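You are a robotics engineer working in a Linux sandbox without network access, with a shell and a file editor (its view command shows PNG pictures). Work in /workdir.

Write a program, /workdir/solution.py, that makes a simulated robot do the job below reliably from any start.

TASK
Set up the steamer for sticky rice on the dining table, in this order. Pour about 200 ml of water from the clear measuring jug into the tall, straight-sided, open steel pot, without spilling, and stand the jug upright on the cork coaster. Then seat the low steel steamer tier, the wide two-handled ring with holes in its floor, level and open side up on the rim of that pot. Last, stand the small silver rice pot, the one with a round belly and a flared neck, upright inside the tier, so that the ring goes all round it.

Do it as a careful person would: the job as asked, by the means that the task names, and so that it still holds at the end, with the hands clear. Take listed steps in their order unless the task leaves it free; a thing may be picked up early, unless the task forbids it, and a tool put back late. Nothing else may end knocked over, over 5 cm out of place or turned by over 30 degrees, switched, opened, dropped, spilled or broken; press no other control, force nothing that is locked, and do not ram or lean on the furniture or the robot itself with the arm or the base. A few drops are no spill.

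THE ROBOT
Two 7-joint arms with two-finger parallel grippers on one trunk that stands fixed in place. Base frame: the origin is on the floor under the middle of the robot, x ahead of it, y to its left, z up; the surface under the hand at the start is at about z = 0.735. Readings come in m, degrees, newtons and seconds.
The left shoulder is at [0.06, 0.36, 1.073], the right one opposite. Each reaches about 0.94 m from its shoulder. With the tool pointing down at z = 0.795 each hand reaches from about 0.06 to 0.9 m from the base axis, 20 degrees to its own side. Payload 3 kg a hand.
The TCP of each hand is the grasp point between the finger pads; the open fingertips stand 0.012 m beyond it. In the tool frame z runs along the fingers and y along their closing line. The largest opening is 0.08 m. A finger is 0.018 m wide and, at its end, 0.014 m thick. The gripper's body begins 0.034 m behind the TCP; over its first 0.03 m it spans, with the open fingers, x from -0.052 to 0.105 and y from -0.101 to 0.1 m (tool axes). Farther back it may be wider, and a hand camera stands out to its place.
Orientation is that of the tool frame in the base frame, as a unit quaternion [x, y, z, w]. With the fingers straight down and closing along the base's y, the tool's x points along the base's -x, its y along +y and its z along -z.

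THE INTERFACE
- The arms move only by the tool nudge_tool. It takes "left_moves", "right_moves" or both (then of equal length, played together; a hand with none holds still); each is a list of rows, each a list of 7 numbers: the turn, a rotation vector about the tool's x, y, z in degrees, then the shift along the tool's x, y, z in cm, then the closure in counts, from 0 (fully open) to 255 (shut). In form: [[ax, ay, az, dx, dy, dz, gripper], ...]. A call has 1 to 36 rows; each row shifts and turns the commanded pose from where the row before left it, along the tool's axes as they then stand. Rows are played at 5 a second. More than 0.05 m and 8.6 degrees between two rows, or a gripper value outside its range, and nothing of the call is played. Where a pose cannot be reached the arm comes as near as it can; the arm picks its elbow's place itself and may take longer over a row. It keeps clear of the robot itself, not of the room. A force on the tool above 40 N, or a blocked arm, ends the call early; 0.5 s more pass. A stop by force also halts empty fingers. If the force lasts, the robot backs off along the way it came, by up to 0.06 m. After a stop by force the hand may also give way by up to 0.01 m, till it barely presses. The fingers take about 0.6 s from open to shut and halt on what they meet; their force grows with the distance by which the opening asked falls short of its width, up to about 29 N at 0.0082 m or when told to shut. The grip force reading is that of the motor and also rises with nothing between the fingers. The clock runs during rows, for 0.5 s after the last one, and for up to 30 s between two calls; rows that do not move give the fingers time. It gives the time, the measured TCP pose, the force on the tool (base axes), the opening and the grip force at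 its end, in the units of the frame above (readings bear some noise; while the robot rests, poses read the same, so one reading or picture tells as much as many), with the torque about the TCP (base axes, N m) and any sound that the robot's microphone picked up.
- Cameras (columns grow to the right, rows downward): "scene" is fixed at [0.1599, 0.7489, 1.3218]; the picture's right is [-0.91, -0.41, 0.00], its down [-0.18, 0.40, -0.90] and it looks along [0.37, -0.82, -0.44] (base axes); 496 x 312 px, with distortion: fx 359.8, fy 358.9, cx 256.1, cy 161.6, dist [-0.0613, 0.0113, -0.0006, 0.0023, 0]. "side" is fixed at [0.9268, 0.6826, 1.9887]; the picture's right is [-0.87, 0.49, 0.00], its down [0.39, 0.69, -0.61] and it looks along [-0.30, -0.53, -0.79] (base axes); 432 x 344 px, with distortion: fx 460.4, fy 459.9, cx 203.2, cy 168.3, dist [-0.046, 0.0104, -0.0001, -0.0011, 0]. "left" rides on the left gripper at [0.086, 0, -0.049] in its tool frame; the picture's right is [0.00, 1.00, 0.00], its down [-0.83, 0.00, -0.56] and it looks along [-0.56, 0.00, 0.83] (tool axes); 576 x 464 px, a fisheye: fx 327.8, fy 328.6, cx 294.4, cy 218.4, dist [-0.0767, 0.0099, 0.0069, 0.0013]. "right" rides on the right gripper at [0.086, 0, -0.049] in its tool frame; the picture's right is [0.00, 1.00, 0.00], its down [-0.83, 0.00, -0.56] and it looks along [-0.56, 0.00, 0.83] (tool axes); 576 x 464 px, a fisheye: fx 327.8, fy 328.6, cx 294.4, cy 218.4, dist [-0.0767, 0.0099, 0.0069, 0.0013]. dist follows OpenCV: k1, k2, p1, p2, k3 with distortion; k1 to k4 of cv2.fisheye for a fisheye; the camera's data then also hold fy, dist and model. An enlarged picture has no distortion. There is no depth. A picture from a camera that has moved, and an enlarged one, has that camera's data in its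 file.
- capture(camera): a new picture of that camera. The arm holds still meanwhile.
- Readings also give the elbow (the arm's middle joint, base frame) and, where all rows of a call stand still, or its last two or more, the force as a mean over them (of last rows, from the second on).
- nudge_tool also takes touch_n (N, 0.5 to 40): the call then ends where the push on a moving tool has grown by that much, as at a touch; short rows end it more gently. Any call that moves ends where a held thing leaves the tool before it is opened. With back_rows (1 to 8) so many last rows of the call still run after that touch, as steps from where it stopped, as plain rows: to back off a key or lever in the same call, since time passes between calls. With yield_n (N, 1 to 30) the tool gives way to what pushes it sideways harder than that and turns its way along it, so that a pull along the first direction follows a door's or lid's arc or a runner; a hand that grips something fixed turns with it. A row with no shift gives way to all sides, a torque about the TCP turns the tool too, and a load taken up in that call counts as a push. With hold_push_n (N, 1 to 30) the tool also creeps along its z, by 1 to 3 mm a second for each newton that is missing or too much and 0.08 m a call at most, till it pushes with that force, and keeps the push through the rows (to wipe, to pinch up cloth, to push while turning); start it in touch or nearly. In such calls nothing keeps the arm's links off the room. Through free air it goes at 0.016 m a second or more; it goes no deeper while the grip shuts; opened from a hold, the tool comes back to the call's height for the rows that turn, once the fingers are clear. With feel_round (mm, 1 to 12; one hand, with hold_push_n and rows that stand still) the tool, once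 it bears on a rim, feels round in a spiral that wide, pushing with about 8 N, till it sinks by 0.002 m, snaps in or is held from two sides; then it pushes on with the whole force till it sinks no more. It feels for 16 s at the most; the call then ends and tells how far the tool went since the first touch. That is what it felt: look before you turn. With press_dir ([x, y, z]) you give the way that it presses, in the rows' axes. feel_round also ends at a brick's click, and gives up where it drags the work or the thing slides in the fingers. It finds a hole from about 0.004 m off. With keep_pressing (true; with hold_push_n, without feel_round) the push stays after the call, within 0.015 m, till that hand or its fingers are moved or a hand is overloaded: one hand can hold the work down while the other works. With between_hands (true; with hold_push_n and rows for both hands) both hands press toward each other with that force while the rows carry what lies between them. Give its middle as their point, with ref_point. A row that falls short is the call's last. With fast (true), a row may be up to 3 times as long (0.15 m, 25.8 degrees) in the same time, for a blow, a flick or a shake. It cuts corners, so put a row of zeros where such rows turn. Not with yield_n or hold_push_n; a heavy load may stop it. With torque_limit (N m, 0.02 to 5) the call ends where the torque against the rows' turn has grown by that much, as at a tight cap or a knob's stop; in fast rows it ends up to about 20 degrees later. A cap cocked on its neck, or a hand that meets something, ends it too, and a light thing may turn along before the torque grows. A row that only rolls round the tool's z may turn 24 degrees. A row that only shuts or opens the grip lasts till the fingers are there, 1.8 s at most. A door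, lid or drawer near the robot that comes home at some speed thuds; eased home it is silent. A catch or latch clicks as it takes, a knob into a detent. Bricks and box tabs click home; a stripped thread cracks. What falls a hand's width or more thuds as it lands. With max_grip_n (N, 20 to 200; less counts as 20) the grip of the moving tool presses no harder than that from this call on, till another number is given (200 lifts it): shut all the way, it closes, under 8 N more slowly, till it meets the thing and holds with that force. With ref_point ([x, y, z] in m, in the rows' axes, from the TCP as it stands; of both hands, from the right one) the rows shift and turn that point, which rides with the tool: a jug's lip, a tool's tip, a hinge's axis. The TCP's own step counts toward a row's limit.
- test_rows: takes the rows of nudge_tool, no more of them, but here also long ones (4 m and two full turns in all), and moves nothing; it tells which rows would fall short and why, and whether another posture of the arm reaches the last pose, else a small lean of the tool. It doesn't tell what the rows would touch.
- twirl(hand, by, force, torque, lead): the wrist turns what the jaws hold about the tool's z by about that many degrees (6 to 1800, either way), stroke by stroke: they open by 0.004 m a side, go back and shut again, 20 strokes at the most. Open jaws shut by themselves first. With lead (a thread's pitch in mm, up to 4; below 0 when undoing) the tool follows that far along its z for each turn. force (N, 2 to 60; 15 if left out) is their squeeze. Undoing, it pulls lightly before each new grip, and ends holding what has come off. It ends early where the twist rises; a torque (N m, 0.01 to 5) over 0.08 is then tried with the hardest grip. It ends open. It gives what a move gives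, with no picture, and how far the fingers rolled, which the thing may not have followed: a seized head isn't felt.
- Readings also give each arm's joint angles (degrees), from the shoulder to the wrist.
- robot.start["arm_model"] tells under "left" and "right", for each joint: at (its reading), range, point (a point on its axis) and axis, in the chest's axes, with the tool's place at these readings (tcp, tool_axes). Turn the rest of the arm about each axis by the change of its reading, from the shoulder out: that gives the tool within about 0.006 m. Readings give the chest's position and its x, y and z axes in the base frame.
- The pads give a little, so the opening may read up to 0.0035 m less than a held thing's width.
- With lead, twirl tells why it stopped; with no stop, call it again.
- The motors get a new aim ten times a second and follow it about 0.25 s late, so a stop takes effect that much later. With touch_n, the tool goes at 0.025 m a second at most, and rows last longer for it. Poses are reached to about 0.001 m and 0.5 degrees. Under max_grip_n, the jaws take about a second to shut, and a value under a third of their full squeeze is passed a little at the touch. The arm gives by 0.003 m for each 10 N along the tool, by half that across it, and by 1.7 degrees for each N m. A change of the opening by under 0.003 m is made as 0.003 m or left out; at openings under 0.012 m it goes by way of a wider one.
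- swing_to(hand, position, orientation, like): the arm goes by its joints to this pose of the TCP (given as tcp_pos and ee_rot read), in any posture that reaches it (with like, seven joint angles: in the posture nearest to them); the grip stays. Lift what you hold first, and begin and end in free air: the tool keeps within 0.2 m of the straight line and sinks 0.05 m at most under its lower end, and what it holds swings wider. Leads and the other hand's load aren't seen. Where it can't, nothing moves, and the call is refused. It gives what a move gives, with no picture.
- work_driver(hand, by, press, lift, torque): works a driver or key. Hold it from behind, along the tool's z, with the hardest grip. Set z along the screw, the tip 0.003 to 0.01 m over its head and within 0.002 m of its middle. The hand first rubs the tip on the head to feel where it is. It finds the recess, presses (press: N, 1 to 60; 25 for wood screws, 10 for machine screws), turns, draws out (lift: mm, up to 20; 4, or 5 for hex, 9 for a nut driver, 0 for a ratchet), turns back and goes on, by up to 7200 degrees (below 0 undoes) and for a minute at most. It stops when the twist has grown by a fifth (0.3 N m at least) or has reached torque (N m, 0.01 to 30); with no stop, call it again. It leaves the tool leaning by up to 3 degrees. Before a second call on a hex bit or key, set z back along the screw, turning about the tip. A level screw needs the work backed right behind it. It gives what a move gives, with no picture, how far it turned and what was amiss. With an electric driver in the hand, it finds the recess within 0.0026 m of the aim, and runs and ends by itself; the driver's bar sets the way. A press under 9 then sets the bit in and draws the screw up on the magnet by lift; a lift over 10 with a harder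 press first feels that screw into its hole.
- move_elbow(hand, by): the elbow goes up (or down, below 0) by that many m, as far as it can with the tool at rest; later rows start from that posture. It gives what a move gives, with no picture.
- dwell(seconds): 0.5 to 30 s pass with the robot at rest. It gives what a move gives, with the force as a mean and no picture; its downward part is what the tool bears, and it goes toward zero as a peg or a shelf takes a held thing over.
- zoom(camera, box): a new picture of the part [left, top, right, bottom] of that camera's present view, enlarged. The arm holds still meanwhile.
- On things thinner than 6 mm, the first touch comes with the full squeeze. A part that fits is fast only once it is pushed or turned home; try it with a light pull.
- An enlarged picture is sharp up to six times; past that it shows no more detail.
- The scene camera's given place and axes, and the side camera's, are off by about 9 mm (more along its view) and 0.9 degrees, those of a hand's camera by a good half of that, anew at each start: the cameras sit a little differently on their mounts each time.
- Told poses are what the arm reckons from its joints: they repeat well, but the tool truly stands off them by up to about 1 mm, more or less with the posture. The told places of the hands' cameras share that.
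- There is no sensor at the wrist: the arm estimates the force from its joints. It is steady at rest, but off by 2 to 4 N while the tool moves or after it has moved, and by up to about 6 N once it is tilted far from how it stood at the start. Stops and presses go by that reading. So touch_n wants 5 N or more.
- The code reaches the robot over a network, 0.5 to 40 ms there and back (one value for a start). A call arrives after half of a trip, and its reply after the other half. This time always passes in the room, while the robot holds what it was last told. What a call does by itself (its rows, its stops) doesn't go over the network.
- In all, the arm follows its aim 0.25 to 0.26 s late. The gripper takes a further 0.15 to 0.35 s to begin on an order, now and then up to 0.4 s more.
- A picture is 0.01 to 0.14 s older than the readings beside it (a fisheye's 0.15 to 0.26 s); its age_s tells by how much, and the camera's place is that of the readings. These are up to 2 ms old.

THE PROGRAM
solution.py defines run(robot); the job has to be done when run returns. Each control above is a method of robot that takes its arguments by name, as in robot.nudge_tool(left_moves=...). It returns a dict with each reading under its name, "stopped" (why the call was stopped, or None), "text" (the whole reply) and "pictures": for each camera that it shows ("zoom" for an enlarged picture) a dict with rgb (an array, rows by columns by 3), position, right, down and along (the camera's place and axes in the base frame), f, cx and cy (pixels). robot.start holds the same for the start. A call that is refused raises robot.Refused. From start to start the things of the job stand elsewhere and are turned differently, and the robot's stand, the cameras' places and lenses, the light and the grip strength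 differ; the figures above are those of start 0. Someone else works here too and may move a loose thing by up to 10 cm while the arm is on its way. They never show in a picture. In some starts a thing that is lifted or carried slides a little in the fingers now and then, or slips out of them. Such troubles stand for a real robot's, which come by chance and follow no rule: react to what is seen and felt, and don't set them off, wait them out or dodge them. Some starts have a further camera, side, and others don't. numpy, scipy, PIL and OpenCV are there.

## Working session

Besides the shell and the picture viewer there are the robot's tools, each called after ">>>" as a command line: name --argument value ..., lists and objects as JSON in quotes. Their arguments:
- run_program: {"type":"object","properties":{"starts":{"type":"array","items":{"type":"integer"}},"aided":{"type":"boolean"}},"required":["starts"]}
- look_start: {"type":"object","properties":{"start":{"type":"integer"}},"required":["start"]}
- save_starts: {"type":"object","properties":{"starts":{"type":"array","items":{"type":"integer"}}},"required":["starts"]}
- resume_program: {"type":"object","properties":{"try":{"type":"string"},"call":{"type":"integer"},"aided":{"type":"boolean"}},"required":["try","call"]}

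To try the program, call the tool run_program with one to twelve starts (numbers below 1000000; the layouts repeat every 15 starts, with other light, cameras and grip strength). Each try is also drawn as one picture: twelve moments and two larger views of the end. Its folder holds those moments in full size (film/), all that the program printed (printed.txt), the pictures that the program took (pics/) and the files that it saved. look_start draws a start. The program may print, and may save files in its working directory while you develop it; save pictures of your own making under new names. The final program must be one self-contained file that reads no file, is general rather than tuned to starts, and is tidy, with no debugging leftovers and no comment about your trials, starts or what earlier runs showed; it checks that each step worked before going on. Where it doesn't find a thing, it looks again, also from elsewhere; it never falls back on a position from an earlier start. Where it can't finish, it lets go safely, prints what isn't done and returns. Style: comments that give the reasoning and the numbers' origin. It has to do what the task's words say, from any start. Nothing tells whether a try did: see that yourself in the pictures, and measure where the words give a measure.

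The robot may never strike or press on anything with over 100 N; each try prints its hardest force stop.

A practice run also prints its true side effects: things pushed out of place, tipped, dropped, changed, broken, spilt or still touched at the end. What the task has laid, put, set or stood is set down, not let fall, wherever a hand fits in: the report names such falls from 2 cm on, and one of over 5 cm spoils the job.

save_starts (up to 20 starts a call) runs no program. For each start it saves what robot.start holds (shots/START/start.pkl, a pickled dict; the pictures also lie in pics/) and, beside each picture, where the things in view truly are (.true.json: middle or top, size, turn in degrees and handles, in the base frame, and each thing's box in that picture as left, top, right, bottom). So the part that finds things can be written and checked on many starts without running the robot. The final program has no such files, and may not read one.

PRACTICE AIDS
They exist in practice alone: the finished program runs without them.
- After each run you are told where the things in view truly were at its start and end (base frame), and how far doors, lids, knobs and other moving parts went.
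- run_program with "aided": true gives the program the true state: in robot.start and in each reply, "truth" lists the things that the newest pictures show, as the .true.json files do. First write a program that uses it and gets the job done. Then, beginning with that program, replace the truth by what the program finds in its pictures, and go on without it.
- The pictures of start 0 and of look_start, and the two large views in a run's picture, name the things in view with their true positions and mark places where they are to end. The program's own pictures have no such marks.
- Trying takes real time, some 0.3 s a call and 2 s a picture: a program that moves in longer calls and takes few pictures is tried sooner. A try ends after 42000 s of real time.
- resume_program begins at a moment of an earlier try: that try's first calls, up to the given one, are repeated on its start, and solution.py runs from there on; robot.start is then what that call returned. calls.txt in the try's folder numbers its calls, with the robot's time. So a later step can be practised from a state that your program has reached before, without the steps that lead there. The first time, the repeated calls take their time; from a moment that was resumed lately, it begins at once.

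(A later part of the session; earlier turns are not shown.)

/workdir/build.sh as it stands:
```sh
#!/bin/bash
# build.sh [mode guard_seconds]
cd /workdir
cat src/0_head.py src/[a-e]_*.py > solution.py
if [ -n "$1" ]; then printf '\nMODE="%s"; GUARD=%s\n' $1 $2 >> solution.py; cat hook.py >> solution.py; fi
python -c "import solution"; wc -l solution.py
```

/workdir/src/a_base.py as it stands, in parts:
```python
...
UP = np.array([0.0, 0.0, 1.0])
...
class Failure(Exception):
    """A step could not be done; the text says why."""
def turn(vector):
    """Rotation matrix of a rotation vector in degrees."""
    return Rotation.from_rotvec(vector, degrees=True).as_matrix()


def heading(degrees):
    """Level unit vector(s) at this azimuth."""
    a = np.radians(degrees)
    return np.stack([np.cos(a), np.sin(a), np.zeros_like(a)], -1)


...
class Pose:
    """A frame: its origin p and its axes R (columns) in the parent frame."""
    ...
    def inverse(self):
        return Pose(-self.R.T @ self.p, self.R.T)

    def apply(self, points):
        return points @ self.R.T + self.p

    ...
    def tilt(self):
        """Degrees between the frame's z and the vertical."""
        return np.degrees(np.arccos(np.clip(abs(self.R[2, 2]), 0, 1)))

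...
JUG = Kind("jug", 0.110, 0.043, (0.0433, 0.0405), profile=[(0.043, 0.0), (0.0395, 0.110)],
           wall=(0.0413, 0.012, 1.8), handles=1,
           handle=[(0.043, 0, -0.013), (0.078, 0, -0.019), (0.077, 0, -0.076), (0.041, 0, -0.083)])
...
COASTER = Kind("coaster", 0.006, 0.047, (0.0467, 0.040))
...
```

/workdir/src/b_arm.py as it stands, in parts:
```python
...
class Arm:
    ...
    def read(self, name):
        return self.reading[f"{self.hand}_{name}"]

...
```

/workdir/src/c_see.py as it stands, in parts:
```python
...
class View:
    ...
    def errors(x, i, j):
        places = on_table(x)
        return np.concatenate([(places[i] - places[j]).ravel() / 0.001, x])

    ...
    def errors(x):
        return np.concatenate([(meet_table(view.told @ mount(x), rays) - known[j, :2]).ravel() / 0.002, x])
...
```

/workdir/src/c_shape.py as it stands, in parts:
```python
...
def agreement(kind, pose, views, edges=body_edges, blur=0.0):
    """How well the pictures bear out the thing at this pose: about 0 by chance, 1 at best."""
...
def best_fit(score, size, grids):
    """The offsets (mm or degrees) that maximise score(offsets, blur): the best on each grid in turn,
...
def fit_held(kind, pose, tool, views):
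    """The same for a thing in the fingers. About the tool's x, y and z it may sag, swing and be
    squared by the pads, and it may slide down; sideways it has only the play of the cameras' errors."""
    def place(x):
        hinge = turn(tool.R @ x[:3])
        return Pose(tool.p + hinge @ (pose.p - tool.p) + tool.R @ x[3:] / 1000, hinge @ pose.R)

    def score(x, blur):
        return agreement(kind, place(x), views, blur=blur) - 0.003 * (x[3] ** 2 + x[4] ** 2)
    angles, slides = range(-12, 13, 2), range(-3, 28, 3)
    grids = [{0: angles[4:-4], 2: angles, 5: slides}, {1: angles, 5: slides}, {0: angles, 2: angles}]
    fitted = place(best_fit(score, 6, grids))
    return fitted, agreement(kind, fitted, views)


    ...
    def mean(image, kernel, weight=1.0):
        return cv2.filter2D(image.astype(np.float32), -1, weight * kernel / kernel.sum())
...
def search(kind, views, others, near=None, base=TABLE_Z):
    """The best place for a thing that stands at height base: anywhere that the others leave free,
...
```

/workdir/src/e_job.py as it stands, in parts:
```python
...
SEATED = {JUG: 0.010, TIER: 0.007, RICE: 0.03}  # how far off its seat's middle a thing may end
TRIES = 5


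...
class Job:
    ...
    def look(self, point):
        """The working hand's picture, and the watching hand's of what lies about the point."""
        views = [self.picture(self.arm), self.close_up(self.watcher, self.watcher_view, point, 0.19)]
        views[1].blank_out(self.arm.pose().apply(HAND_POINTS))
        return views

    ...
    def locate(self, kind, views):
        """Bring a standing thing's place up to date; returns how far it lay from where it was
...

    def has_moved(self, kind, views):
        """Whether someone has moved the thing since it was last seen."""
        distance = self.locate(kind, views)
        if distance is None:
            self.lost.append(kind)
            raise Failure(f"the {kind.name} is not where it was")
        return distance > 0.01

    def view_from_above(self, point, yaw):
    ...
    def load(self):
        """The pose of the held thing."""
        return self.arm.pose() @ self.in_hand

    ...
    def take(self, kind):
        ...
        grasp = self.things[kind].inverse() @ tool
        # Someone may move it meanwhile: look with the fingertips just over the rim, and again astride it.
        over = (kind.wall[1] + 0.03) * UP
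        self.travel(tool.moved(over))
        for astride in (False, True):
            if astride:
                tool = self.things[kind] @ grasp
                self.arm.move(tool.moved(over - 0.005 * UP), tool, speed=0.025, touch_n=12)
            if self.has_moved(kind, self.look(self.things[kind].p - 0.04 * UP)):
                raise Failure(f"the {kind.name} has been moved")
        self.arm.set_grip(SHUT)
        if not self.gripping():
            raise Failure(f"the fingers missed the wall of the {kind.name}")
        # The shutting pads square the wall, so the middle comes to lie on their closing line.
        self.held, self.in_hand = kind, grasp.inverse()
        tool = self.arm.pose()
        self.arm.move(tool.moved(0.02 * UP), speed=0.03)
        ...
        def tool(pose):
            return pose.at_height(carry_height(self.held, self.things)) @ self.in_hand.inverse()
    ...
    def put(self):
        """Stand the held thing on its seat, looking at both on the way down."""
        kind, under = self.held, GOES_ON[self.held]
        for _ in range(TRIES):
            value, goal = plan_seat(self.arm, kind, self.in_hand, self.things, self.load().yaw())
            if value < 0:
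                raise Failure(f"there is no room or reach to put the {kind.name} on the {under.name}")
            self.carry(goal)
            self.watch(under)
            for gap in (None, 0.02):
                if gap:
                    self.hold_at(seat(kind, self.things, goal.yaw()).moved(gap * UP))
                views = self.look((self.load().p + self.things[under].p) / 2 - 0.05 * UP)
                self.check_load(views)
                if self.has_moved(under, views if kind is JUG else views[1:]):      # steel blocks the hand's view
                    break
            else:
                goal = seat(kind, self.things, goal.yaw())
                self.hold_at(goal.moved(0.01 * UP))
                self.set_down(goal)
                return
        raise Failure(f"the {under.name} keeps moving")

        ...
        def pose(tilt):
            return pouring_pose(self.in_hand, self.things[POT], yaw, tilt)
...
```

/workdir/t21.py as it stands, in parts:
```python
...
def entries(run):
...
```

View /workdir/v/m.png

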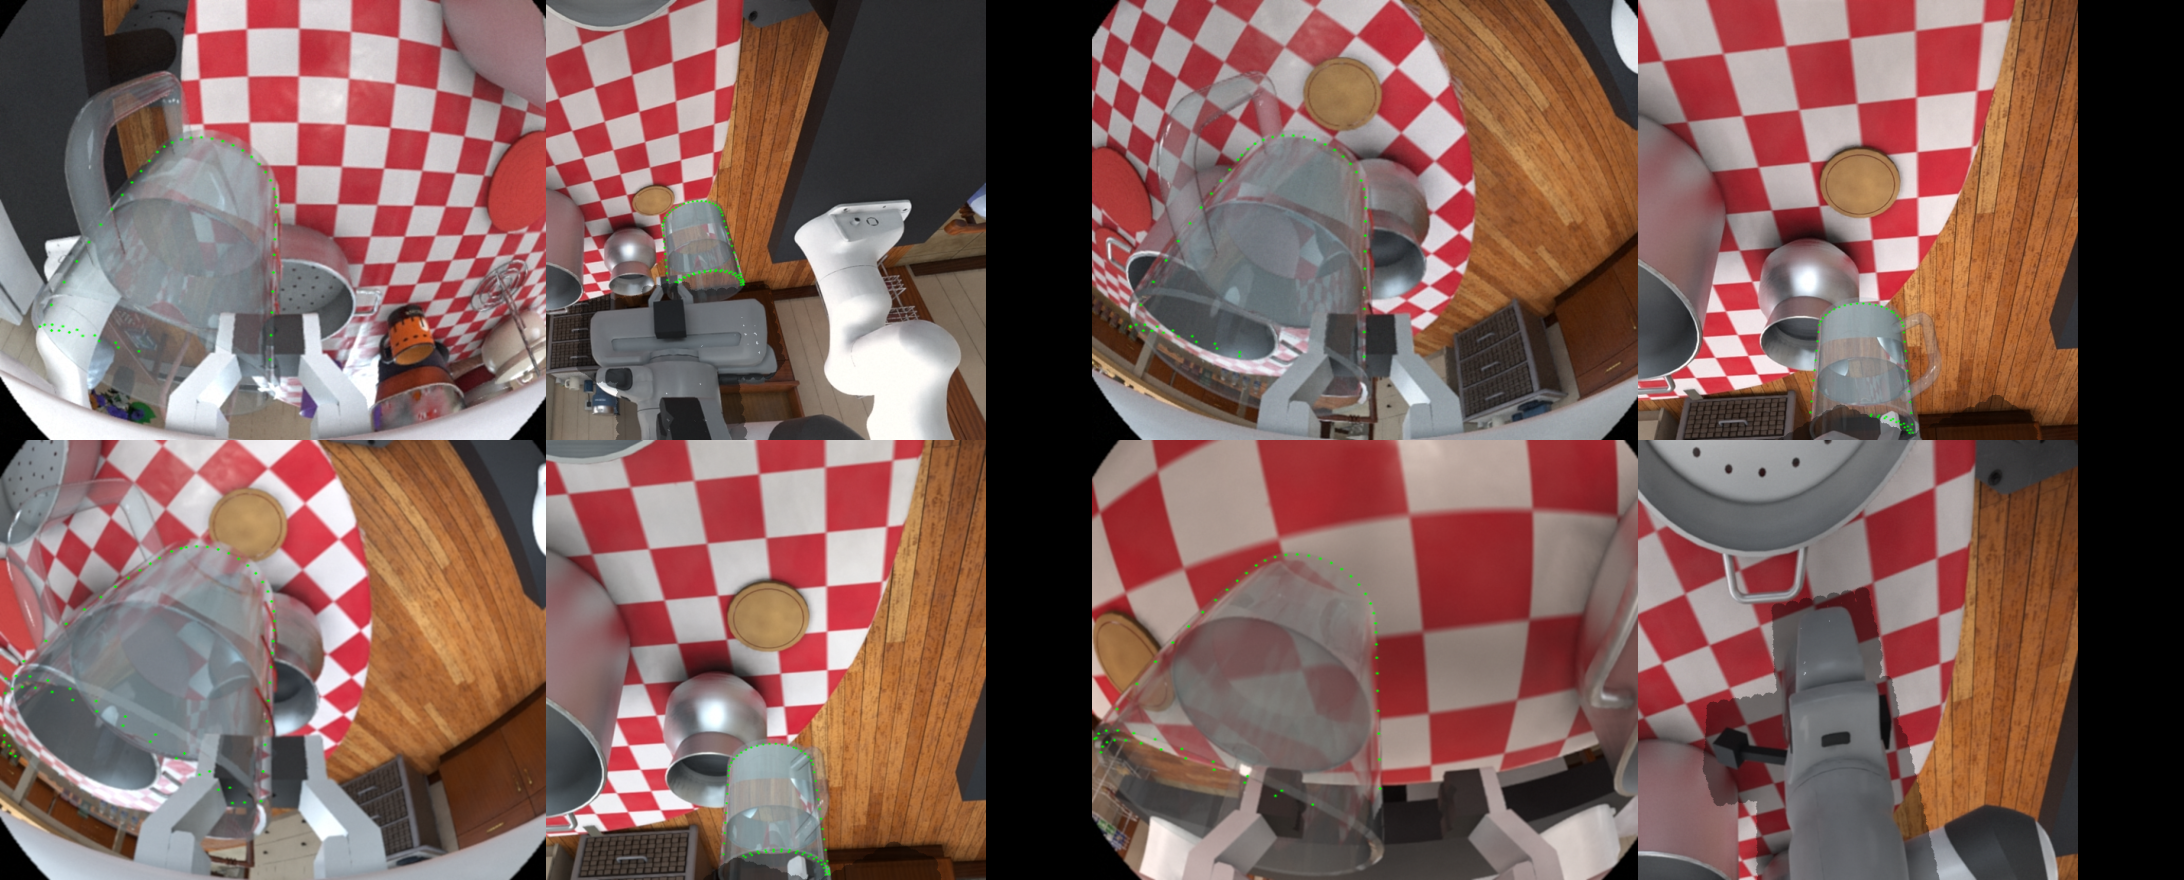

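```bash
cd /workdir && grep -E "held jug|water|release left z 0.8" runs/022_start{57,64}/log.txt | cut -c1-200; grep -h "held jug" runs/0{13,14,22}*/log.txt | python -c "
import sys,re,numpy as np
E=np.array([re.search(r'err \[(.*?)\]',l)[1].split()+[re.search(r'depth ([\d.-]+)',l)[1]] for l in sys.stdin],float); print(len(E),E.mean(0),E.std(0),np.sort(E[:,2])[-12:],np.sort(E[:,2])[:6], np.sort(E[:,3]-E[:,2])[[0,1,2,5,10,50,-10,-5,-2,-1]])"
```

```text
runs/022_start57/log.txt:[96 #51 r268]   held jug L12 a0.45 [0.32, 0.5] axis [2.6 1.5] r 41.7 depth 17.0 x -9.3 open 0.003 err [-2.  -0.9  5.8] yaw +4 tilt 0/2.7
runs/022_start57/log.txt:[100 #55 r283]   held jug L13 a0.47 [0.42, 0.48] axis [2.5 2.4] r 41.4 depth 18.1 x -9.4 open 0.003 err [-1.2 -1.   6.3] yaw +4 tilt 0/2.6
runs/022_start57/log.txt:[100 #55 r283]   water L14 256 ml a0.30 ['79 0.23', '260 0.47']
runs/022_start57/log.txt:[112 #62 r312]   held jug L15 a0.54 [0.48, 0.59] axis [-2.8  3.2] r 39.5 depth 16.6 x -2.2 open 0.003 err [-3.3  2.2  2.3] yaw -4 tilt 2/5.0
runs/022_start57/log.txt:[118 #66 r331]   held jug L17 a0.49 [0.58, 0.44] axis [0.  2.1] r 39.8 depth 14.2 x -2.0 open 0.003 err [-5.1 -1.1  1.4] yaw -6 tilt 3/2.8
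runs/022_start57/log.txt:[123 #68 r342] release left z 0.8526
runs/022_start64/log.txt:[96 #51 r194]   held jug L12 a0.50 [0.44, 0.54] axis [-0.1  0.2] r 41.7 depth 11.8 x 1.1 open 0.0055 err [-2.9  2.5  1.7] yaw +2 tilt 0/1.9
runs/022_start64/log.txt:[101 #55 r207]   held jug L13 a0.51 [0.44, 0.54] axis [1.  2.7] r 41.9 depth 14.9 x -1.3 open 0.0055 err [-2.3  0.7  3.1] yaw +4 tilt 0/1.0
runs/022_start64/log.txt:[101 #55 r207]   water L14 280 ml a0.31 ['276 0.33', '292 0.46']
runs/022_start64/log.txt:[113 #62 r238]   held jug L15 a0.52 [0.37, 0.64] axis [-1.9  5.3] r 41.6 depth 18.0 x 2.3 open 0.0055 err [-1.1 -0.5  3.3] yaw +1 tilt 1/4.0
runs/022_start64/log.txt:[120 #66 r255]   held jug L17 a0.54 [0.65, 0.47] axis [-0.2  2.3] r 39.1 depth 12.8 x 3.7 open 0.0055 err [-3.9 -1.5  1.1] yaw -2 tilt 3/3.2
runs/022_start64/log.txt:[125 #68 r268] release left z 0.8525
112 [-0.24196429  0.90714286  0.99464286 12.11517857] [2.14936196 1.90926848 1.36433129 3.09181552] [2.5 2.5 2.5 2.6 2.6 2.9 3.1 3.3 3.7 3.9 5.8 6.3] [-1.7 -1.3 -1.2 -1.2 -1.1 -1. ] [-8.3 -8.1  7.   9.1 10.  11.4 12.8 13.6 14.3 14.7]
```

```bash
cd /workdir && cat > t23.py <<'E'
from t21 import *
def fh(kind,pose,tool,views,wr,wu,wz=0.0):
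    def place(x):
        hinge = turn(tool.R @ x[:3])
        return Pose(tool.p + hinge @ (pose.p - tool.p) + tool.R @ x[3:] / 1000, hinge @ pose.R)
    def score(x, blur):
        return agreement(kind, place(x), views, blur=blur) - 0.003 * (x[3] ** 2 + x[4] ** 2)-wu*min(x[5],0)**2-wr*(x[:3]@x[:3])
    angles, slides = range(-12, 13, 2), range(0, 28, 3)
    grids = [{0: angles[4:-4], 2: angles, 5: slides}, {1: angles, 5: slides}, {0: angles, 2: angles}]
    fitted = place(best_fit(score, 6, grids))
    return fitted, agreement(kind, fitted, views)
def e2(k,p,tr):
    t=tr[NAMES[k]]; c=p.apply(np.array([0,0,-k.height/2]))
    tc=np.array(t['centre'])-(0.022*heading(t['yaw']) if k is JUG else 0); d=1000*(c-tc)
    return [np.hypot(*d[:2]),abs(d[2]),abs(p.tilt()-t['tilt'])]
out=[]
for run in sys.argv[2:]:
    nominal=None; last=None; chain=None
    for i,e,V in entries(run):
        if e['tag']!='held': continue
        k=KINDS[e['kind']]; tool=Pose(*e['tool']); st=tool.inverse()@Pose(*e['start'])
        if k is not last or abs(st.inverse().p[2]+k.wall[1])<1e-5: nominal=chain=st
        last=k
        p,a=fit_held(k,tool@chain,tool,V); chain=tool.inverse()@p
        row=[e2(k,p,e['truth'])+[a]]
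        for wr,wu in ((0,0.003),(0.0003,0.003),(0.001,0.003)):
            p,a=fh(k,tool@nominal,tool,V,wr,wu); row.append(e2(k,p,e['truth'])+[a])
        out.append((run,i,k.name,np.array(row)))
        pickle.dump(out,open(sys.argv[1],'wb'))
E
(timeout 575 python t23.py /tmp/a.pkl 022_start{33,36,55,56,57,58} > /tmp/r.txt 2>&1 &  timeout 575 python t23.py /tmp/b.pkl 022_start{59,61,62,64,65,67} > /tmp/j.txt 2>&1; wait); cat /tmp/r.txt /tmp/j.txt; cat > t24.py <<'E'
import pickle,numpy as np,sys
np.set_printoptions(precision=2,suppress=True,linewidth=200)
O=sum([pickle.load(open(f,'rb')) for f in sys.argv[1:]],[])
for k in ('jug','tier','rice pot'):
    A=np.array([o[3] for o in O if o[2]==k]); print(k,len(A)); print(np.hstack([A.mean(0),A.max(0)[:,:3],A.min(0)[:,3:]]))
E
python t24.py /tmp/a.pkl /tmp/b.pkl
```

```text
jug 48
[[2.53 1.19 0.9  0.51 4.72 6.9  3.7  0.35]
 [2.54 0.84 0.86 0.5  4.77 3.44 2.58 0.34]
 [2.48 0.81 0.81 0.51 4.33 3.37 2.76 0.34]
 [2.49 0.6  0.7  0.51 4.43 3.08 2.08 0.34]]
tier 36
[[2.2  1.07 0.42 0.55 5.27 3.18 1.01 0.41]
 [2.59 1.25 0.44 0.54 4.89 3.66 1.92 0.41]
 [2.93 1.43 0.51 0.53 5.18 3.56 2.03 0.4 ]
 [3.21 1.5  0.52 0.53 8.22 3.53 1.94 0.42]]
rice pot 33
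[[1.14 1.05 0.45 0.43 3.65 2.13 0.9  0.25]
 [1.22 1.07 0.42 0.43 4.06 3.08 0.93 0.27]
 [1.19 1.05 0.47 0.43 4.15 3.01 0.88 0.27]
 [1.18 1.06 0.52 0.42 4.37 3.19 1.01 0.27]]
```

```bash
cd /workdir && python - <<'E'
p='src/c_shape.py'; s=open(p).read()
s=s.replace("""        return agreement(kind, place(x), views, blur=blur) - 0.003 * (x[3] ** 2 + x[4] ** 2)
    angles, slides = range(-12, 13, 2), range(-3, 28, 3)""","""        thing = place(x)
        risen = max(0.0, 1000 * (-thing.inverse().apply(tool.p)[2] - kind.wall[1]))
        return agreement(kind, thing, views, blur=blur) - 0.003 * (x[3] ** 2 + x[4] ** 2 + risen ** 2)
    angles, slides = range(-12, 13, 2), range(-3, 28, 3)""")
s=s.replace("squared by the pads, and it may slide down; sideways it has only the play of the cameras' errors.","squared by the pads, and it may slide down; sideways and up it has only the play of the cameras' errors.")
open(p,'w').write(s)
E
sed -i 's/for wr,wu in ((0,0.003),(0.0003,0.003),(0.001,0.003)):/for wr,wu in ():/' t23.py
(timeout 575 python t23.py /tmp/a.pkl 022_start{33,36,55,56,57,58} > /tmp/r.txt 2>&1 &  timeout 575 python t23.py /tmp/b.pkl 022_start{59,61,62,64,65,67} > /tmp/j.txt 2>&1; wait); cat /tmp/r.txt /tmp/j.txt; python t24.py /tmp/a.pkl /tmp/b.pkl
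```

```text
jug 48
[[2.56 0.88 0.85 0.51 4.64 3.38 2.8  0.34]]
tier 36
[[2.23 1.07 0.39 0.54 5.27 3.09 1.89 0.41]]
rice pot 33
[[1.16 1.03 0.42 0.43 3.76 2.1  0.99 0.25]]
```

```bash
cd /workdir && python - <<'E'
p='src/e_job.py'; s=open(p).read()
s=s.replace('''    def has_moved(self, kind, views):
        """Whether someone has moved the thing since it was last seen."""
        distance = self.locate(kind, views)
        if distance is None:
            self.lost.append(kind)
            raise Failure(f"the {kind.name} is not where it was")
        return distance > 0.01
''','''    def has_moved(self, kind, views, covered=False):
        """Whether someone has moved the thing since it was last seen. One that the hand or its load
        covers may not show at all, and has moved only if it shows elsewhere."""
        distance = self.locate(kind, views)
        if distance is None and not covered:
            self.lost.append(kind)
            raise Failure(f"the {kind.name} is not where it was")
        return distance is not None and distance > 0.01
''')
s=s.replace("""            if self.has_moved(kind, self.look(self.things[kind].p - 0.04 * UP)):""","""            if self.has_moved(kind, self.look(self.things[kind].p - 0.04 * UP), covered=astride):""")
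s=s.replace("""                if self.has_moved(under, views if kind is JUG else views[1:]):      # steel blocks the hand's view
                    break
""","""                if kind is not JUG:             # a steel load blocks the hand's own view
                    views = views[1:]
                if self.has_moved(under, views, covered=under is COASTER and gap is not None):
                    break
""")
s=s.replace("TRIES = 5\n","TRIES = 8                                       # at a step, before it is given up\n")
open(p,'w').write(s)
E
./build.sh dry 2700; awk 'length>115{print FILENAME": "FNR": "length}' src/*.py
```

```text
1210 solution.py
```

>>> run_program --starts '[56,36,55,58,68,69,70,72,75,76,78,79]' --aided true

```text
start 56: the program ran to its end; ended at 244 s after 157 calls; force stops 0; side effects: none; picture: runs/023_start56/film.png
truly, at the start (base frame, m): measuring jug middle [0.55, 0.04, 0.79], turned 90.0 degrees; steamer pot middle [0.79, 0.13, 0.83], turned 90.0 degrees; cork coaster middle [0.51, 0.14, 0.738], turned 90.0 degrees; steamer tier middle [0.527, -0.206, 0.774], turned 162.0 degrees; sticky rice pot middle [0.684, 0.385, 0.806], turned 167.0 degrees
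truly, at the end (base frame, m): measuring jug middle [0.52, 0.158, 0.796], turned 64.0 degrees; steamer pot middle [0.79, 0.13, 0.83], turned 90.0 degrees; cork coaster middle [0.51, 0.14, 0.738], turned 90.0 degrees; steamer tier middle [0.791, 0.131, 0.964], turned 170.0 degrees; sticky rice pot middle [0.79, 0.132, 1.001], turned 173.0 degrees
Done but for the amount: about 0 of the jug's 249 ml were poured.

start 36: the program ran to its end; ended at 252 s after 157 calls; force stops 0; side effects: none; picture: runs/023_start36/film.png
truly, at the start (base frame, m): measuring jug middle [0.449, -0.047, 0.79], turned 143.0 degrees; steamer pot middle [0.74, 0.08, 0.83], turned 90.0 degrees; cork coaster middle [0.46, 0.09, 0.738], turned 90.0 degrees; steamer tier middle [0.441, -0.335, 0.774], turned -107.0 degrees; sticky rice pot middle [0.599, 0.339, 0.806], turned 68.0 degrees
truly, at the end (base frame, m): measuring jug middle [0.444, 0.101, 0.796], turned 141.0 degrees; steamer pot middle [0.74, 0.08, 0.83], turned 90.0 degrees; cork coaster middle [0.46, 0.09, 0.738], turned 90.0 degrees; steamer tier middle [0.739, 0.081, 0.964], turned -63.0 degrees; sticky rice pot middle [0.737, 0.082, 1.001], turned 59.0 degrees
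Done but for the amount: about 0 of the jug's 262 ml were poured.

start 55: the program ran to its end; ended at 245 s after 154 calls; force stops 0; side effects: none; picture: runs/023_start55/film.png
truly, at the start (base frame, m): measuring jug middle [0.522, 0.075, 0.79], turned -68.0 degrees; steamer pot middle [0.74, 0.13, 0.83], turned 90.0 degrees; cork coaster middle [0.392, -0.012, 0.738], turned -98.0 degrees; steamer tier middle [0.426, -0.234, 0.774], turned -3.0 degrees; sticky rice pot middle [0.535, 0.291, 0.806], turned 7.0 degrees
truly, at the end (base frame, m): measuring jug middle [0.408, -0.021, 0.796], turned -33.0 degrees; steamer pot middle [0.74, 0.13, 0.83], turned 90.0 degrees; cork coaster middle [0.392, -0.012, 0.738], turned -98.0 degrees; steamer tier middle [0.739, 0.129, 0.964], turned 34.0 degrees; sticky rice pot middle [0.739, 0.13, 1.001], turned 18.0 degrees
Done but for the amount: about 0 of the jug's 270 ml were poured.

start 58: the program ran to its end; ended at 240 s after 154 calls; force stops 0; side effects: none; picture: runs/023_start58/film.png
truly, at the start (base frame, m): measuring jug middle [0.46, 0.005, 0.79], turned 10.0 degrees; steamer pot middle [0.69, 0.13, 0.83], turned 90.0 degrees; cork coaster middle [0.41, 0.14, 0.738], turned 90.0 degrees; steamer tier middle [0.553, -0.23, 0.774], turned 90.0 degrees; sticky rice pot middle [0.481, 0.33, 0.806], turned 80.0 degrees
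truly, at the end (base frame, m): measuring jug middle [0.418, 0.159, 0.796], turned 70.0 degrees; steamer pot middle [0.69, 0.13, 0.83], turned 90.0 degrees; cork coaster middle [0.41, 0.14, 0.738], turned 90.0 degrees; steamer tier middle [0.69, 0.13, 0.964], turned 79.0 degrees; sticky rice pot middle [0.69, 0.131, 1.001], turned 79.0 degrees
Done but for the amount: about 0 of the jug's 273 ml were poured.

start 68: the program ran to its end; ended at 247 s after 155 calls; force stops 0; side effects: none; picture: runs/023_start68/film.png
truly, at the start (base frame, m): measuring jug middle [0.5, 0.04, 0.79], turned 90.0 degrees; steamer pot middle [0.74, 0.13, 0.83], turned 90.0 degrees; cork coaster middle [0.483, 0.173, 0.738], turned 180.0 degrees; steamer tier middle [0.56, -0.22, 0.774], turned 90.0 degrees; sticky rice pot middle [0.521, 0.319, 0.806], turned -71.0 degrees
truly, at the end (base frame, m): measuring jug middle [0.503, 0.177, 0.796], turned 11.0 degrees; steamer pot middle [0.74, 0.13, 0.83], turned 90.0 degrees; cork coaster middle [0.483, 0.173, 0.738], turned 180.0 degrees; steamer tier middle [0.74, 0.131, 0.964], turned 89.0 degrees; sticky rice pot middle [0.74, 0.132, 1.001], turned -72.0 degrees
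Done but for the amount: about 0 of the jug's 291 ml were poured.

start 69: the program ran to its end; ended at 249 s after 160 calls; force stops 0; side effects: none; picture: runs/023_start69/film.png
truly, at the start (base frame, m): measuring jug middle [0.55, 0.04, 0.79], turned 90.0 degrees; steamer pot middle [0.79, 0.13, 0.83], turned 90.0 degrees; cork coaster middle [0.51, 0.14, 0.738], turned 90.0 degrees; steamer tier middle [0.605, -0.203, 0.774], turned -164.0 degrees; sticky rice pot middle [0.53, 0.275, 0.806], turned 93.0 degrees
truly, at the end (base frame, m): measuring jug middle [0.528, 0.146, 0.796], turned 11.0 degrees; steamer pot middle [0.79, 0.13, 0.83], turned 90.0 degrees; cork coaster middle [0.51, 0.14, 0.738], turned 90.0 degrees; steamer tier middle [0.789, 0.13, 0.964], turned -170.0 degrees; sticky rice pot middle [0.789, 0.131, 1.001], turned 91.0 degrees
Done but for the amount: about 0 of the jug's 280 ml were poured.

start 70: the program ran to its end; ended at 264 s after 166 calls; force stops 1, the hardest at 40 N; side effects: something was spilt; picture: runs/023_start70/film.png
truly, at the start (base frame, m): measuring jug middle [0.522, 0.075, 0.79], turned -68.0 degrees; steamer pot middle [0.74, 0.13, 0.83], turned 90.0 degrees; cork coaster middle [0.392, -0.012, 0.738], turned -98.0 degrees; steamer tier middle [0.426, -0.234, 0.774], turned -3.0 degrees; sticky rice pot middle [0.535, 0.291, 0.806], turned 7.0 degrees
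truly, at the end (base frame, m): measuring jug middle [0.407, -0.022, 0.796], turned -36.0 degrees; steamer pot middle [0.74, 0.13, 0.83], turned 90.0 degrees; cork coaster middle [0.392, -0.012, 0.738], turned -98.0 degrees; steamer tier middle [0.74, 0.13, 0.964], turned 35.0 degrees; sticky rice pot middle [0.738, 0.132, 1.001], turned 11.0 degrees
Starting the step anew: the rice pot has been moved.
Done but for the amount: about 0 of the jug's 289 ml were poured.

start 72: the program ran to its end; ended at 265 s after 170 calls; force stops 0; side effects: none; picture: runs/023_start72/film.png
truly, at the start (base frame, m): measuring jug middle [0.399, -0.018, 0.79], turned 84.0 degrees; steamer pot middle [0.74, 0.13, 0.83], turned 90.0 degrees; cork coaster middle [0.46, 0.14, 0.738], turned 90.0 degrees; steamer tier middle [0.434, -0.343, 0.774], turned -177.0 degrees; sticky rice pot middle [0.54, 0.26, 0.806], turned 90.0 degrees
truly, at the end (base frame, m): measuring jug middle [0.449, 0.125, 0.796], turned -127.0 degrees; steamer pot middle [0.74, 0.13, 0.83], turned 90.0 degrees; cork coaster middle [0.46, 0.14, 0.738], turned 90.0 degrees; steamer tier middle [0.741, 0.129, 0.964], turned -123.0 degrees; sticky rice pot middle [0.74, 0.13, 1.001], turned 85.0 degrees
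Starting the step anew: the tier has been moved.
Done but for the amount: about 0 of the jug's 270 ml were poured.

start 75: the program ran to its end; ended at 248 s after 154 calls; force stops 0; side effects: none; picture: runs/023_start75/film.png
truly, at the start (base frame, m): measuring jug middle [0.5, 0.04, 0.79], turned 90.0 degrees; steamer pot middle [0.74, 0.13, 0.83], turned 90.0 degrees; cork coaster middle [0.46, 0.14, 0.738], turned 90.0 degrees; steamer tier middle [0.522, -0.221, 0.774], turned -22.0 degrees; sticky rice pot middle [0.521, 0.311, 0.806], turned -76.0 degrees
truly, at the end (base frame, m): measuring jug middle [0.473, 0.154, 0.796], turned 37.0 degrees; steamer pot middle [0.74, 0.13, 0.83], turned 90.0 degrees; cork coaster middle [0.46, 0.14, 0.738], turned 90.0 degrees; steamer tier middle [0.738, 0.13, 0.964], turned -32.0 degrees; sticky rice pot middle [0.737, 0.131, 1.001], turned -83.0 degrees
Done but for the amount: about 0 of the jug's 281 ml were poured.

start 76: the program ran to its end; ended at 238 s after 151 calls; force stops 0; side effects: none; picture: runs/023_start76/film.png
truly, at the start (base frame, m): measuring jug middle [0.527, 0.082, 0.79], turned 95.0 degrees; steamer pot middle [0.74, 0.13, 0.83], turned 90.0 degrees; cork coaster middle [0.395, 0.114, 0.738], turned -3.0 degrees; steamer tier middle [0.516, -0.241, 0.774], turned 8.0 degrees; sticky rice pot middle [0.504, 0.284, 0.806], turned -112.0 degrees
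truly, at the end (base frame, m): measuring jug middle [0.4, 0.133, 0.796], turned 82.0 degrees; steamer pot middle [0.74, 0.13, 0.83], turned 90.0 degrees; cork coaster middle [0.395, 0.114, 0.738], turned -3.0 degrees; steamer tier middle [0.737, 0.133, 0.964], turned 36.0 degrees; sticky rice pot middle [0.737, 0.133, 1.001], turned -108.0 degrees
Done but for the amount: about 0 of the jug's 288 ml were poured.

start 78: the program ran to its end; ended at 340 s after 156 calls; force stops 0; side effects: water jug tipped; spilled 304 ml or g; water jug was dropped, not set down; something was spilt; picture: runs/023_start78/film.png
truly, at the start (base frame, m): measuring jug middle [0.454, -0.035, 0.79], turned -15.0 degrees; steamer pot middle [0.74, 0.08, 0.83], turned 90.0 degrees; cork coaster middle [0.46, 0.09, 0.738], turned 90.0 degrees; steamer tier middle [0.56, -0.27, 0.774], turned 90.0 degrees; sticky rice pot middle [0.479, 0.227, 0.806], turned 99.0 degrees
truly, at the end (base frame, m): measuring jug middle [0.497, -0.081, 0.768], turned -80.0 degrees; steamer pot middle [0.74, 0.08, 0.83], turned 90.0 degrees; cork coaster middle [0.46, 0.09, 0.738], turned 90.0 degrees; steamer tier middle [0.56, -0.27, 0.774], turned 90.0 degrees; sticky rice pot middle [0.571, 0.211, 0.806], turned 120.0 degrees
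Starting the step anew: the left arm did not get there (stopped in row 11 (left hand): the held thing left the tool; the commanded pose is now the measured one).
Starting the step anew: the jug is not where it was.
Starting the step anew: the jug is not to be seen standing upright.
Starting the step anew: the jug is not to be seen standing upright.
Starting the step anew: the jug is not to be seen standing upright.
Starting the step anew: the jug is not to be seen standing upright.
Starting the step anew: the jug is not to be seen standing upright.
dev abort: real time guard

start 79: the program ran to its end; ended at 276 s after 173 calls; force stops 0; side effects: none; picture: runs/023_start79/film.png
truly, at the start (base frame, m): measuring jug middle [0.5, -0.01, 0.79], turned 90.0 degrees; steamer pot middle [0.74, 0.08, 0.83], turned 90.0 degrees; cork coaster middle [0.46, 0.09, 0.738], turned 90.0 degrees; steamer tier middle [0.572, -0.235, 0.774], turned 176.0 degrees; sticky rice pot middle [0.54, 0.21, 0.806], turned 90.0 degrees
truly, at the end (base frame, m): measuring jug middle [0.478, 0.084, 0.796], turned -13.0 degrees; steamer pot middle [0.74, 0.08, 0.83], turned 90.0 degrees; cork coaster middle [0.46, 0.09, 0.738], turned 90.0 degrees; steamer tier middle [0.735, 0.085, 0.964], turned 172.0 degrees; sticky rice pot middle [0.735, 0.084, 1.001], turned 86.0 degrees
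Starting the step anew: the tier has been moved.
Done but for the amount: about 0 of the jug's 261 ml were poured.
```

```bash
cd /workdir && cut -c1-330 runs/023_start70/log.txt | sed -n 8,70p; echo; cut -c1-330 runs/023_start78/log.txt | sed -n 1,24p; sed -n 55,70p runs/023_start78/calls.txt | cut -c1-200
```

```text
[51 #28 r137]   stand jug L6 0.5132 0.0950 0.845 d1.2 a0.42  err [13.2 20.  -0. ] yaw +68 tilt 0/0.0
[51 #28 r138]   handles jug -68 err [-0.5 -0.4 -0. ] yaw +0 tilt 0/0.0
[72 #31 r166] take jug left 
[77 #35 r177]   stand jug L8 0.5155 0.0944 0.845 d2.4 a0.43 [0.48, 0.4] err [ 1.8 -1.  -0. ] yaw +0 tilt 0/0.0
[77 #36 r179]   handles jug -68 err [ 1.8 -1.  -0. ] yaw +0 tilt 0/0.0
[85 #41 r195]   stand jug L10 0.5115 0.0929 0.845 d4.3 a0.41 [0.43, 0.36] err [-2.3 -2.5 -0. ] yaw +0 tilt 0/0.0
[89 #45 r205]   stand jug L11 0.5113 0.0935 0.845 d0.5 a0.34 [0.48, 0.13] err [-2.4 -1.9 -0. ] yaw +0 tilt 0/0.0
[98 #51 r686]   held jug L12 a0.37 [0.51, 0.18] axis [-0.1  1.8] r 41.2 depth 13.0 x -4.9 open 0.0035 err [-1.9 -2.3  0.8] yaw -3 tilt 0/0.3
[102 #55 r705]   held jug L13 a0.37 [0.49, 0.19] axis [-0.3  1.8] r 41.1 depth 13.1 x -4.7 open 0.0035 err [-1.9 -2.4  0.9] yaw -2 tilt 0/0.5
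[102 #55 r705]   water L14 289 ml a0.23 ['287 0.34', '292 0.13']
[102 #55 r705] put left 
[108 #59 r724]   held jug L15 a0.37 [0.48, 0.21] axis [-0.3  2.1] r 41.6 depth 13.2 x -5.0 open 0.0035 err [-1.4 -2.6  0.5] yaw -3 tilt 1/0.2
[108 #59 r724]   stand coaster L16 0.3921 -0.0114 0.741 d2.2 a0.56 [0.4, 0.73] err [0.1 0.6 0. ] yaw +0 tilt 0/0.0
[114 #63 r751]   held jug L17 a0.31 [0.52, 0.0] axis [1.5 2.8] r 41.9 depth 12.7 x -3.8 open 0.0035 err [ 1.8 -3.4  0.8] yaw -5 tilt 1/2.1
[114 #63 r751]   stand coaster L18 0.3921 -0.0129 0.741 d1.5 a0.13 [0.18, 0.01] err [ 0.1 -0.9  0. ] yaw +0 tilt 0/0.0
[114 #63 r751]   stand coaster L19 0.2502 0.0501 0.741 d23.3 a0.11 [0.16, 0.05] err [-141.8   62.1    0. ] yaw +0 tilt 0/0.0
[117 #64 r760] set_down  left 
[120 #65 r768] STOP stopped in row 9 (left hand): the force on the tool changed by as much as was asked; the commanded pose now lies on the row's line, as far along as the tool got {'left_wrist_force': [-1.3, 0.6, 0.3], 'left_opening': 0.0035, 'right_wrist_force': [1.0, 0.6, -0.5], 'right_opening': 0.0421}
[120 #65 r768] release left z 0.8522
[123 #67 r777] is_seated jug left 
[130 #71 r792]   stand jug L20 0.3884 -0.0089 0.851 d4.7 a0.54 [0.59, 0.51] err [-1.8 -1.2 -0. ] yaw -4 tilt 0/0.0
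[130 #72 r794]   handles jug -36 err [-0.8  0.2 -0. ] yaw +0 tilt 0/0.0
[130 #72 r794]   stand coaster L22 0.3908 -0.0099 0.741 d2.0 a0.24 [0.17, 0.32] err [-1.2  2.1  0. ] yaw +0 tilt 0/0.0
[130 #72 r794]   stand coaster L23 0.2953 -0.0894 0.741 d7.3 a0.09 [0.05, 0.12] err [-96.7 -77.4   0. ] yaw +0 tilt 0/0.0
[136 #75 r804] take tier right 
[141 #79 r816]   stand tier L24 0.4269 -0.2341 0.813 d1.2 a0.65 [0.54, 0.74] err [ 0.9 -0.1 -0. ] yaw -1 tilt 0/0.0
[141 #80 r818]   handles tier 178 err [ 0.9 -0.1 -0. ] yaw +1 tilt 0/0.0
[145 #85 r827]   stand tier L26 0.4254 -0.2318 0.813 d2.7 a0.46 [0.5, 0.45] err [-0.6  2.2 -0. ] yaw +1 tilt 0/0.0
[150 #89 r841]   stand tier L27 0.4273 -0.2346 0.813 d3.3 a0.42 [0.01, 0.65] err [ 1.3 -0.6 -0. ] yaw +1 tilt 0/0.0
[160 #95 r882]   held tier L28 a0.56 [0.11, 0.81] axis [-0.   1.7] r 114.2 depth 25.6 x -14.1 open 0.0027 err [ 1.7 -2.1  0.1] yaw +0 tilt 1/0.7
[160 #95 r882] put right 
[167 #99 r907]   held tier L29 a0.55 [0.11, 0.81] axis [0.1 1.7] r 113.3 depth 25.5 x -14.8 open 0.0027 err [ 1.8 -0.2 -0.2] yaw +0 tilt 0/0.1
[167 #99 r907]   stand pot L30 0.7414 0.1292 0.925 d1.4 a0.35 [0.35] err [ 1.4 -0.8  0. ] yaw +2 tilt 0/0.0
[171 #103 r920]   held tier L31 a0.54 [0.1, 0.8] axis [0.1 1.7] r 113.9 depth 24.9 x -14.3 open 0.0027 err [ 2.2 -0.8 -0.6] yaw -0 tilt 0/0.2
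[171 #103 r920]   stand pot L32 0.7414 0.1292 0.925 d0.0 a0.34 [0.34] err [ 1.4 -0.8  0. ] yaw +2 tilt 0/0.0
[173 #104 r927] set_down  right 
[176 #105 r935] STOP stopped in row 10 (right hand): the force on the tool changed by as much as was asked; the commanded pose now lies on the row's line, as far along as the tool got {'left_wrist_force': [-0.1, -1.2, 0.1], 'left_opening': 0.0425, 'right_wrist_force': [0.9, -0.2, -1.4], 'right_opening': 0.0027}
[176 #105 r935] release right z 1.0023
[179 #107 r943] is_seated tier right 
[184 #111 r955]   stand tier L33 0.7393 0.1293 1.003 d2.6 a0.70 [0.74, 0.66] err [-0.7 -0.7  0. ] yaw -0 tilt 0/0.0
[184 #112 r957]   handles tier 34 err [-0.7 -0.7  0. ] yaw -1 tilt 0/0.0
[188 #115 r965] take rice pot left 
[193 #119 r977]   stand rice pot L35 0.5348 0.2922 0.878 d0.7 a0.59 [0.53, 0.64] err [-0.2  1.2  0.5] yaw +0 tilt 0/0.0
[200 #124 r994]   stand rice pot L36 0.5378 0.2894 0.878 d4.1 a0.04 [0.02, 0.06] err [13.8 82.4  0.5] yaw +0 tilt 0/0.0
[200 #124 r994]   stand rice pot L37 0.5238 0.2084 0.878 d0.4 a0.42 [0.19, 0.59] err [-0.2  1.4  0.5] yaw +0 tilt 0/0.0
[200 #124 r994] FAIL in take the rice pot has been moved
[200 #124 r994] recover left 
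[200 #124 r994] release left 
[211 #130 r1040] take rice pot left 
[214 #134 r1058]   stand rice pot L38 0.5241 0.2084 0.878 d0.3 a0.56 [0.47, 0.63] err [0.1 1.4 0.5] yaw +0 tilt 0/0.0
[221 #139 r1085]   stand rice pot L39 0.5242 0.2078 0.878 d0.6 a0.38 [0.23, 0.53] err [0.2 0.8 0.5] yaw +0 tilt 0/0.0
[226 #143 r1107]   stand rice pot L40 0.5239 0.2088 0.878 d1.0 a0.39 [0.06, 0.64] err [-0.1  1.8  0.5] yaw +0 tilt 0/0.0
[227 #144 r1115] STOP stopped in row 1 (left hand): the force on the tool passed its limit at 40 N (the readings are from after the stop); the commanded pose is now the measured one {'left_wrist_force': [-0.5, 0.6, 0.7], 'left_opening': 0.0039, 'right_wrist_force': [2.0, 0.4, -0.4], 'right_opening': 0.0417}
[235 #149 r1141]   held rice pot L41 a0.47 [0.34, 0.56] axis [ -1.1 -13.3] r 45.9 depth 27.9 x -1.8 open 0.0027 err [ 0.9 -0.5  1.4] yaw +0 tilt 0/1.2
[235 #149 r1141] put left 
[241 #153 r1162]   held rice pot L42 a0.38 [0.28, 0.45] axis [ -0.1 -14.1] r 45.3 depth 28.9 x -2.6 open 0.0027 err [-0.9 -0.6  1.6] yaw +0 tilt 1/1.2
[241 #153 r1162]   stand tier L43 0.7394 0.1308 1.003 d1.5 a0.61 [0.61] err [-0.6  0.8  0. ] yaw -1 tilt 0/0.0
[247 #157 r1181]   held rice pot L44 a0.42 [0.41, 0.42] axis [ -0.5 -13.3] r 45.9 depth 27.8 x -2.6 open 0.0027 err [ 0.2 -1.   1.3] yaw +0 tilt 1/0.9
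[247 #157 r1181]   stand tier L45 0.7393 0.1309 1.003 d0.1 a0.56 [0.56] err [-0.7  0.9  0. ] yaw -1 tilt 0/0.0
[250 #158 r1189] set_down  left 
[252 #159 r1195] STOP stopped in row 8 (left hand): the force on the tool changed by as much as was asked; the commanded pose now lies on the row's line, as far along as the tool got {'left_wrist_force': [-1.3, -0.5, 3.1], 'left_opening': 0.0027, 'right_wrist_force': [1.0, 0.2, -1.1], 'right_opening': 0.0417}
[252 #159 r1195] release left z 1.0740
[256 #161 r1203] is_seated rice pot left 

[0 #0 r0] begin 00:36:25
[52 #28 r116]   stand pot L0 0.7401 0.0807 0.925 d2.3 a0.59  err [0.1 0.7 0. ] yaw -90 tilt 0/0.0
[52 #28 r117]   handles pot 92 err [0.1 0.7 0. ] yaw +2 tilt 0/0.0
[52 #28 r120]   stand tier L2 0.5598 -0.2694 0.813 d2.3 a0.59  err [-0.2  0.6 -0. ] yaw -90 tilt 0/0.0
[52 #28 r120]   handles tier 90 err [-0.2  0.6 -0. ] yaw -0 tilt 0/0.0
[52 #28 r123]   stand rice pot L4 0.4787 0.2281 0.878 d0.7 a0.51  err [-0.3  1.1  0.5] yaw +0 tilt 0/0.0
[52 #28 r125]   stand coaster L5 0.4583 0.0915 0.741 d2.3 a0.34  err [-1.7  1.5  0. ] yaw +0 tilt 0/0.0
[52 #28 r137]   stand jug L6 0.4354 -0.0292 0.845 d1.0 a0.39  err [ 3.4  5.8 -0. ] yaw +15 tilt 0/0.0
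[52 #28 r137]   handles jug -16 err [ 2.6 -0.2 -0. ] yaw -1 tilt 0/0.0
[73 #31 r165] take jug left 
[78 #35 r176]   stand jug L8 0.4362 -0.0275 0.845 d1.8 a0.47 [0.46, 0.47] err [ 3.3  1.4 -0. ] yaw -1 tilt 0/0.0
[78 #36 r179]   handles jug -16 err [ 3.3  1.4 -0. ] yaw -1 tilt 0/0.0
[82 #41 r189]   stand jug L10 0.4359 -0.0282 0.845 d0.7 a0.38 [0.33, 0.44] err [ 3.1  0.8 -0. ] yaw -1 tilt 0/0.0
[86 #45 r200]   stand jug L11 0.4347 -0.0298 0.845 d2.0 a0.42 [0.37, 0.49] err [ 1.9 -0.8 -0. ] yaw -1 tilt 0/0.0
[92 #48 r396] STOP stopped in row 11 (left hand): the held thing left the tool; the commanded pose is now the measured one {'left_wrist_force': [0.0, -0.9, 0.5], 'left_opening': 0.0, 'right_wrist_force': [1.7, -0.4, -1.5], 'right_opening': 0.042}
[92 #48 r396] FAIL in take the left arm did not get there (stopped in row 11 (left hand): the held thing left the tool; the commanded pose is now the measured one)
[92 #48 r396] recover left 
[92 #48 r396] release left z 0.9953
[102 #54 r813] take jug left 
[107 #58 r865]   stand jug L12 0.4396 -0.0048 0.845 d25.5 a0.22 [0.15, 0.26] err [-36.3  70.2  22. ] yaw +64 tilt 88/0.0
[107 #58 r867]   stand jug L13 0.3555 -0.1273 0.845 d3.7 a0.18 [0.21, 0.15] err [-119.5  -46.3   22. ] yaw +80 tilt 88/0.0
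[107 #58 r869]   stand jug L14 0.3552 -0.2996 0.845 d0.9 a0.18 [0.24, 0.0] err [-119.8 -218.6   22. ] yaw +80 tilt 88/0.0
[107 #58 r871]   stand jug L15 0.4765 0.2155 0.851 d0.7 a0.33 [0.37, 0.26] err [  1.5 296.5  28. ] yaw +80 tilt 88/0.0
[107 #59 r906]   handles jug 120 err [-31.5 315.6  28. ] yaw -160 tilt 88/0.0
55 106.3 s nudge_tool
56 107.3 s dwell
57 107.3 s capture
58 107.4 s zoom
59 113.4 s zoom
60 113.5 s test_rows
61 116.6 s nudge_tool
62 117.7 s dwell
63 117.7 s capture
64 117.7 s zoom
65 120.9 s nudge_tool
66 123.2 s nudge_tool
67 126.3 s nudge_tool
68 128.1 s nudge_tool
69 129.1 s dwell
70 129.1 s capture
```

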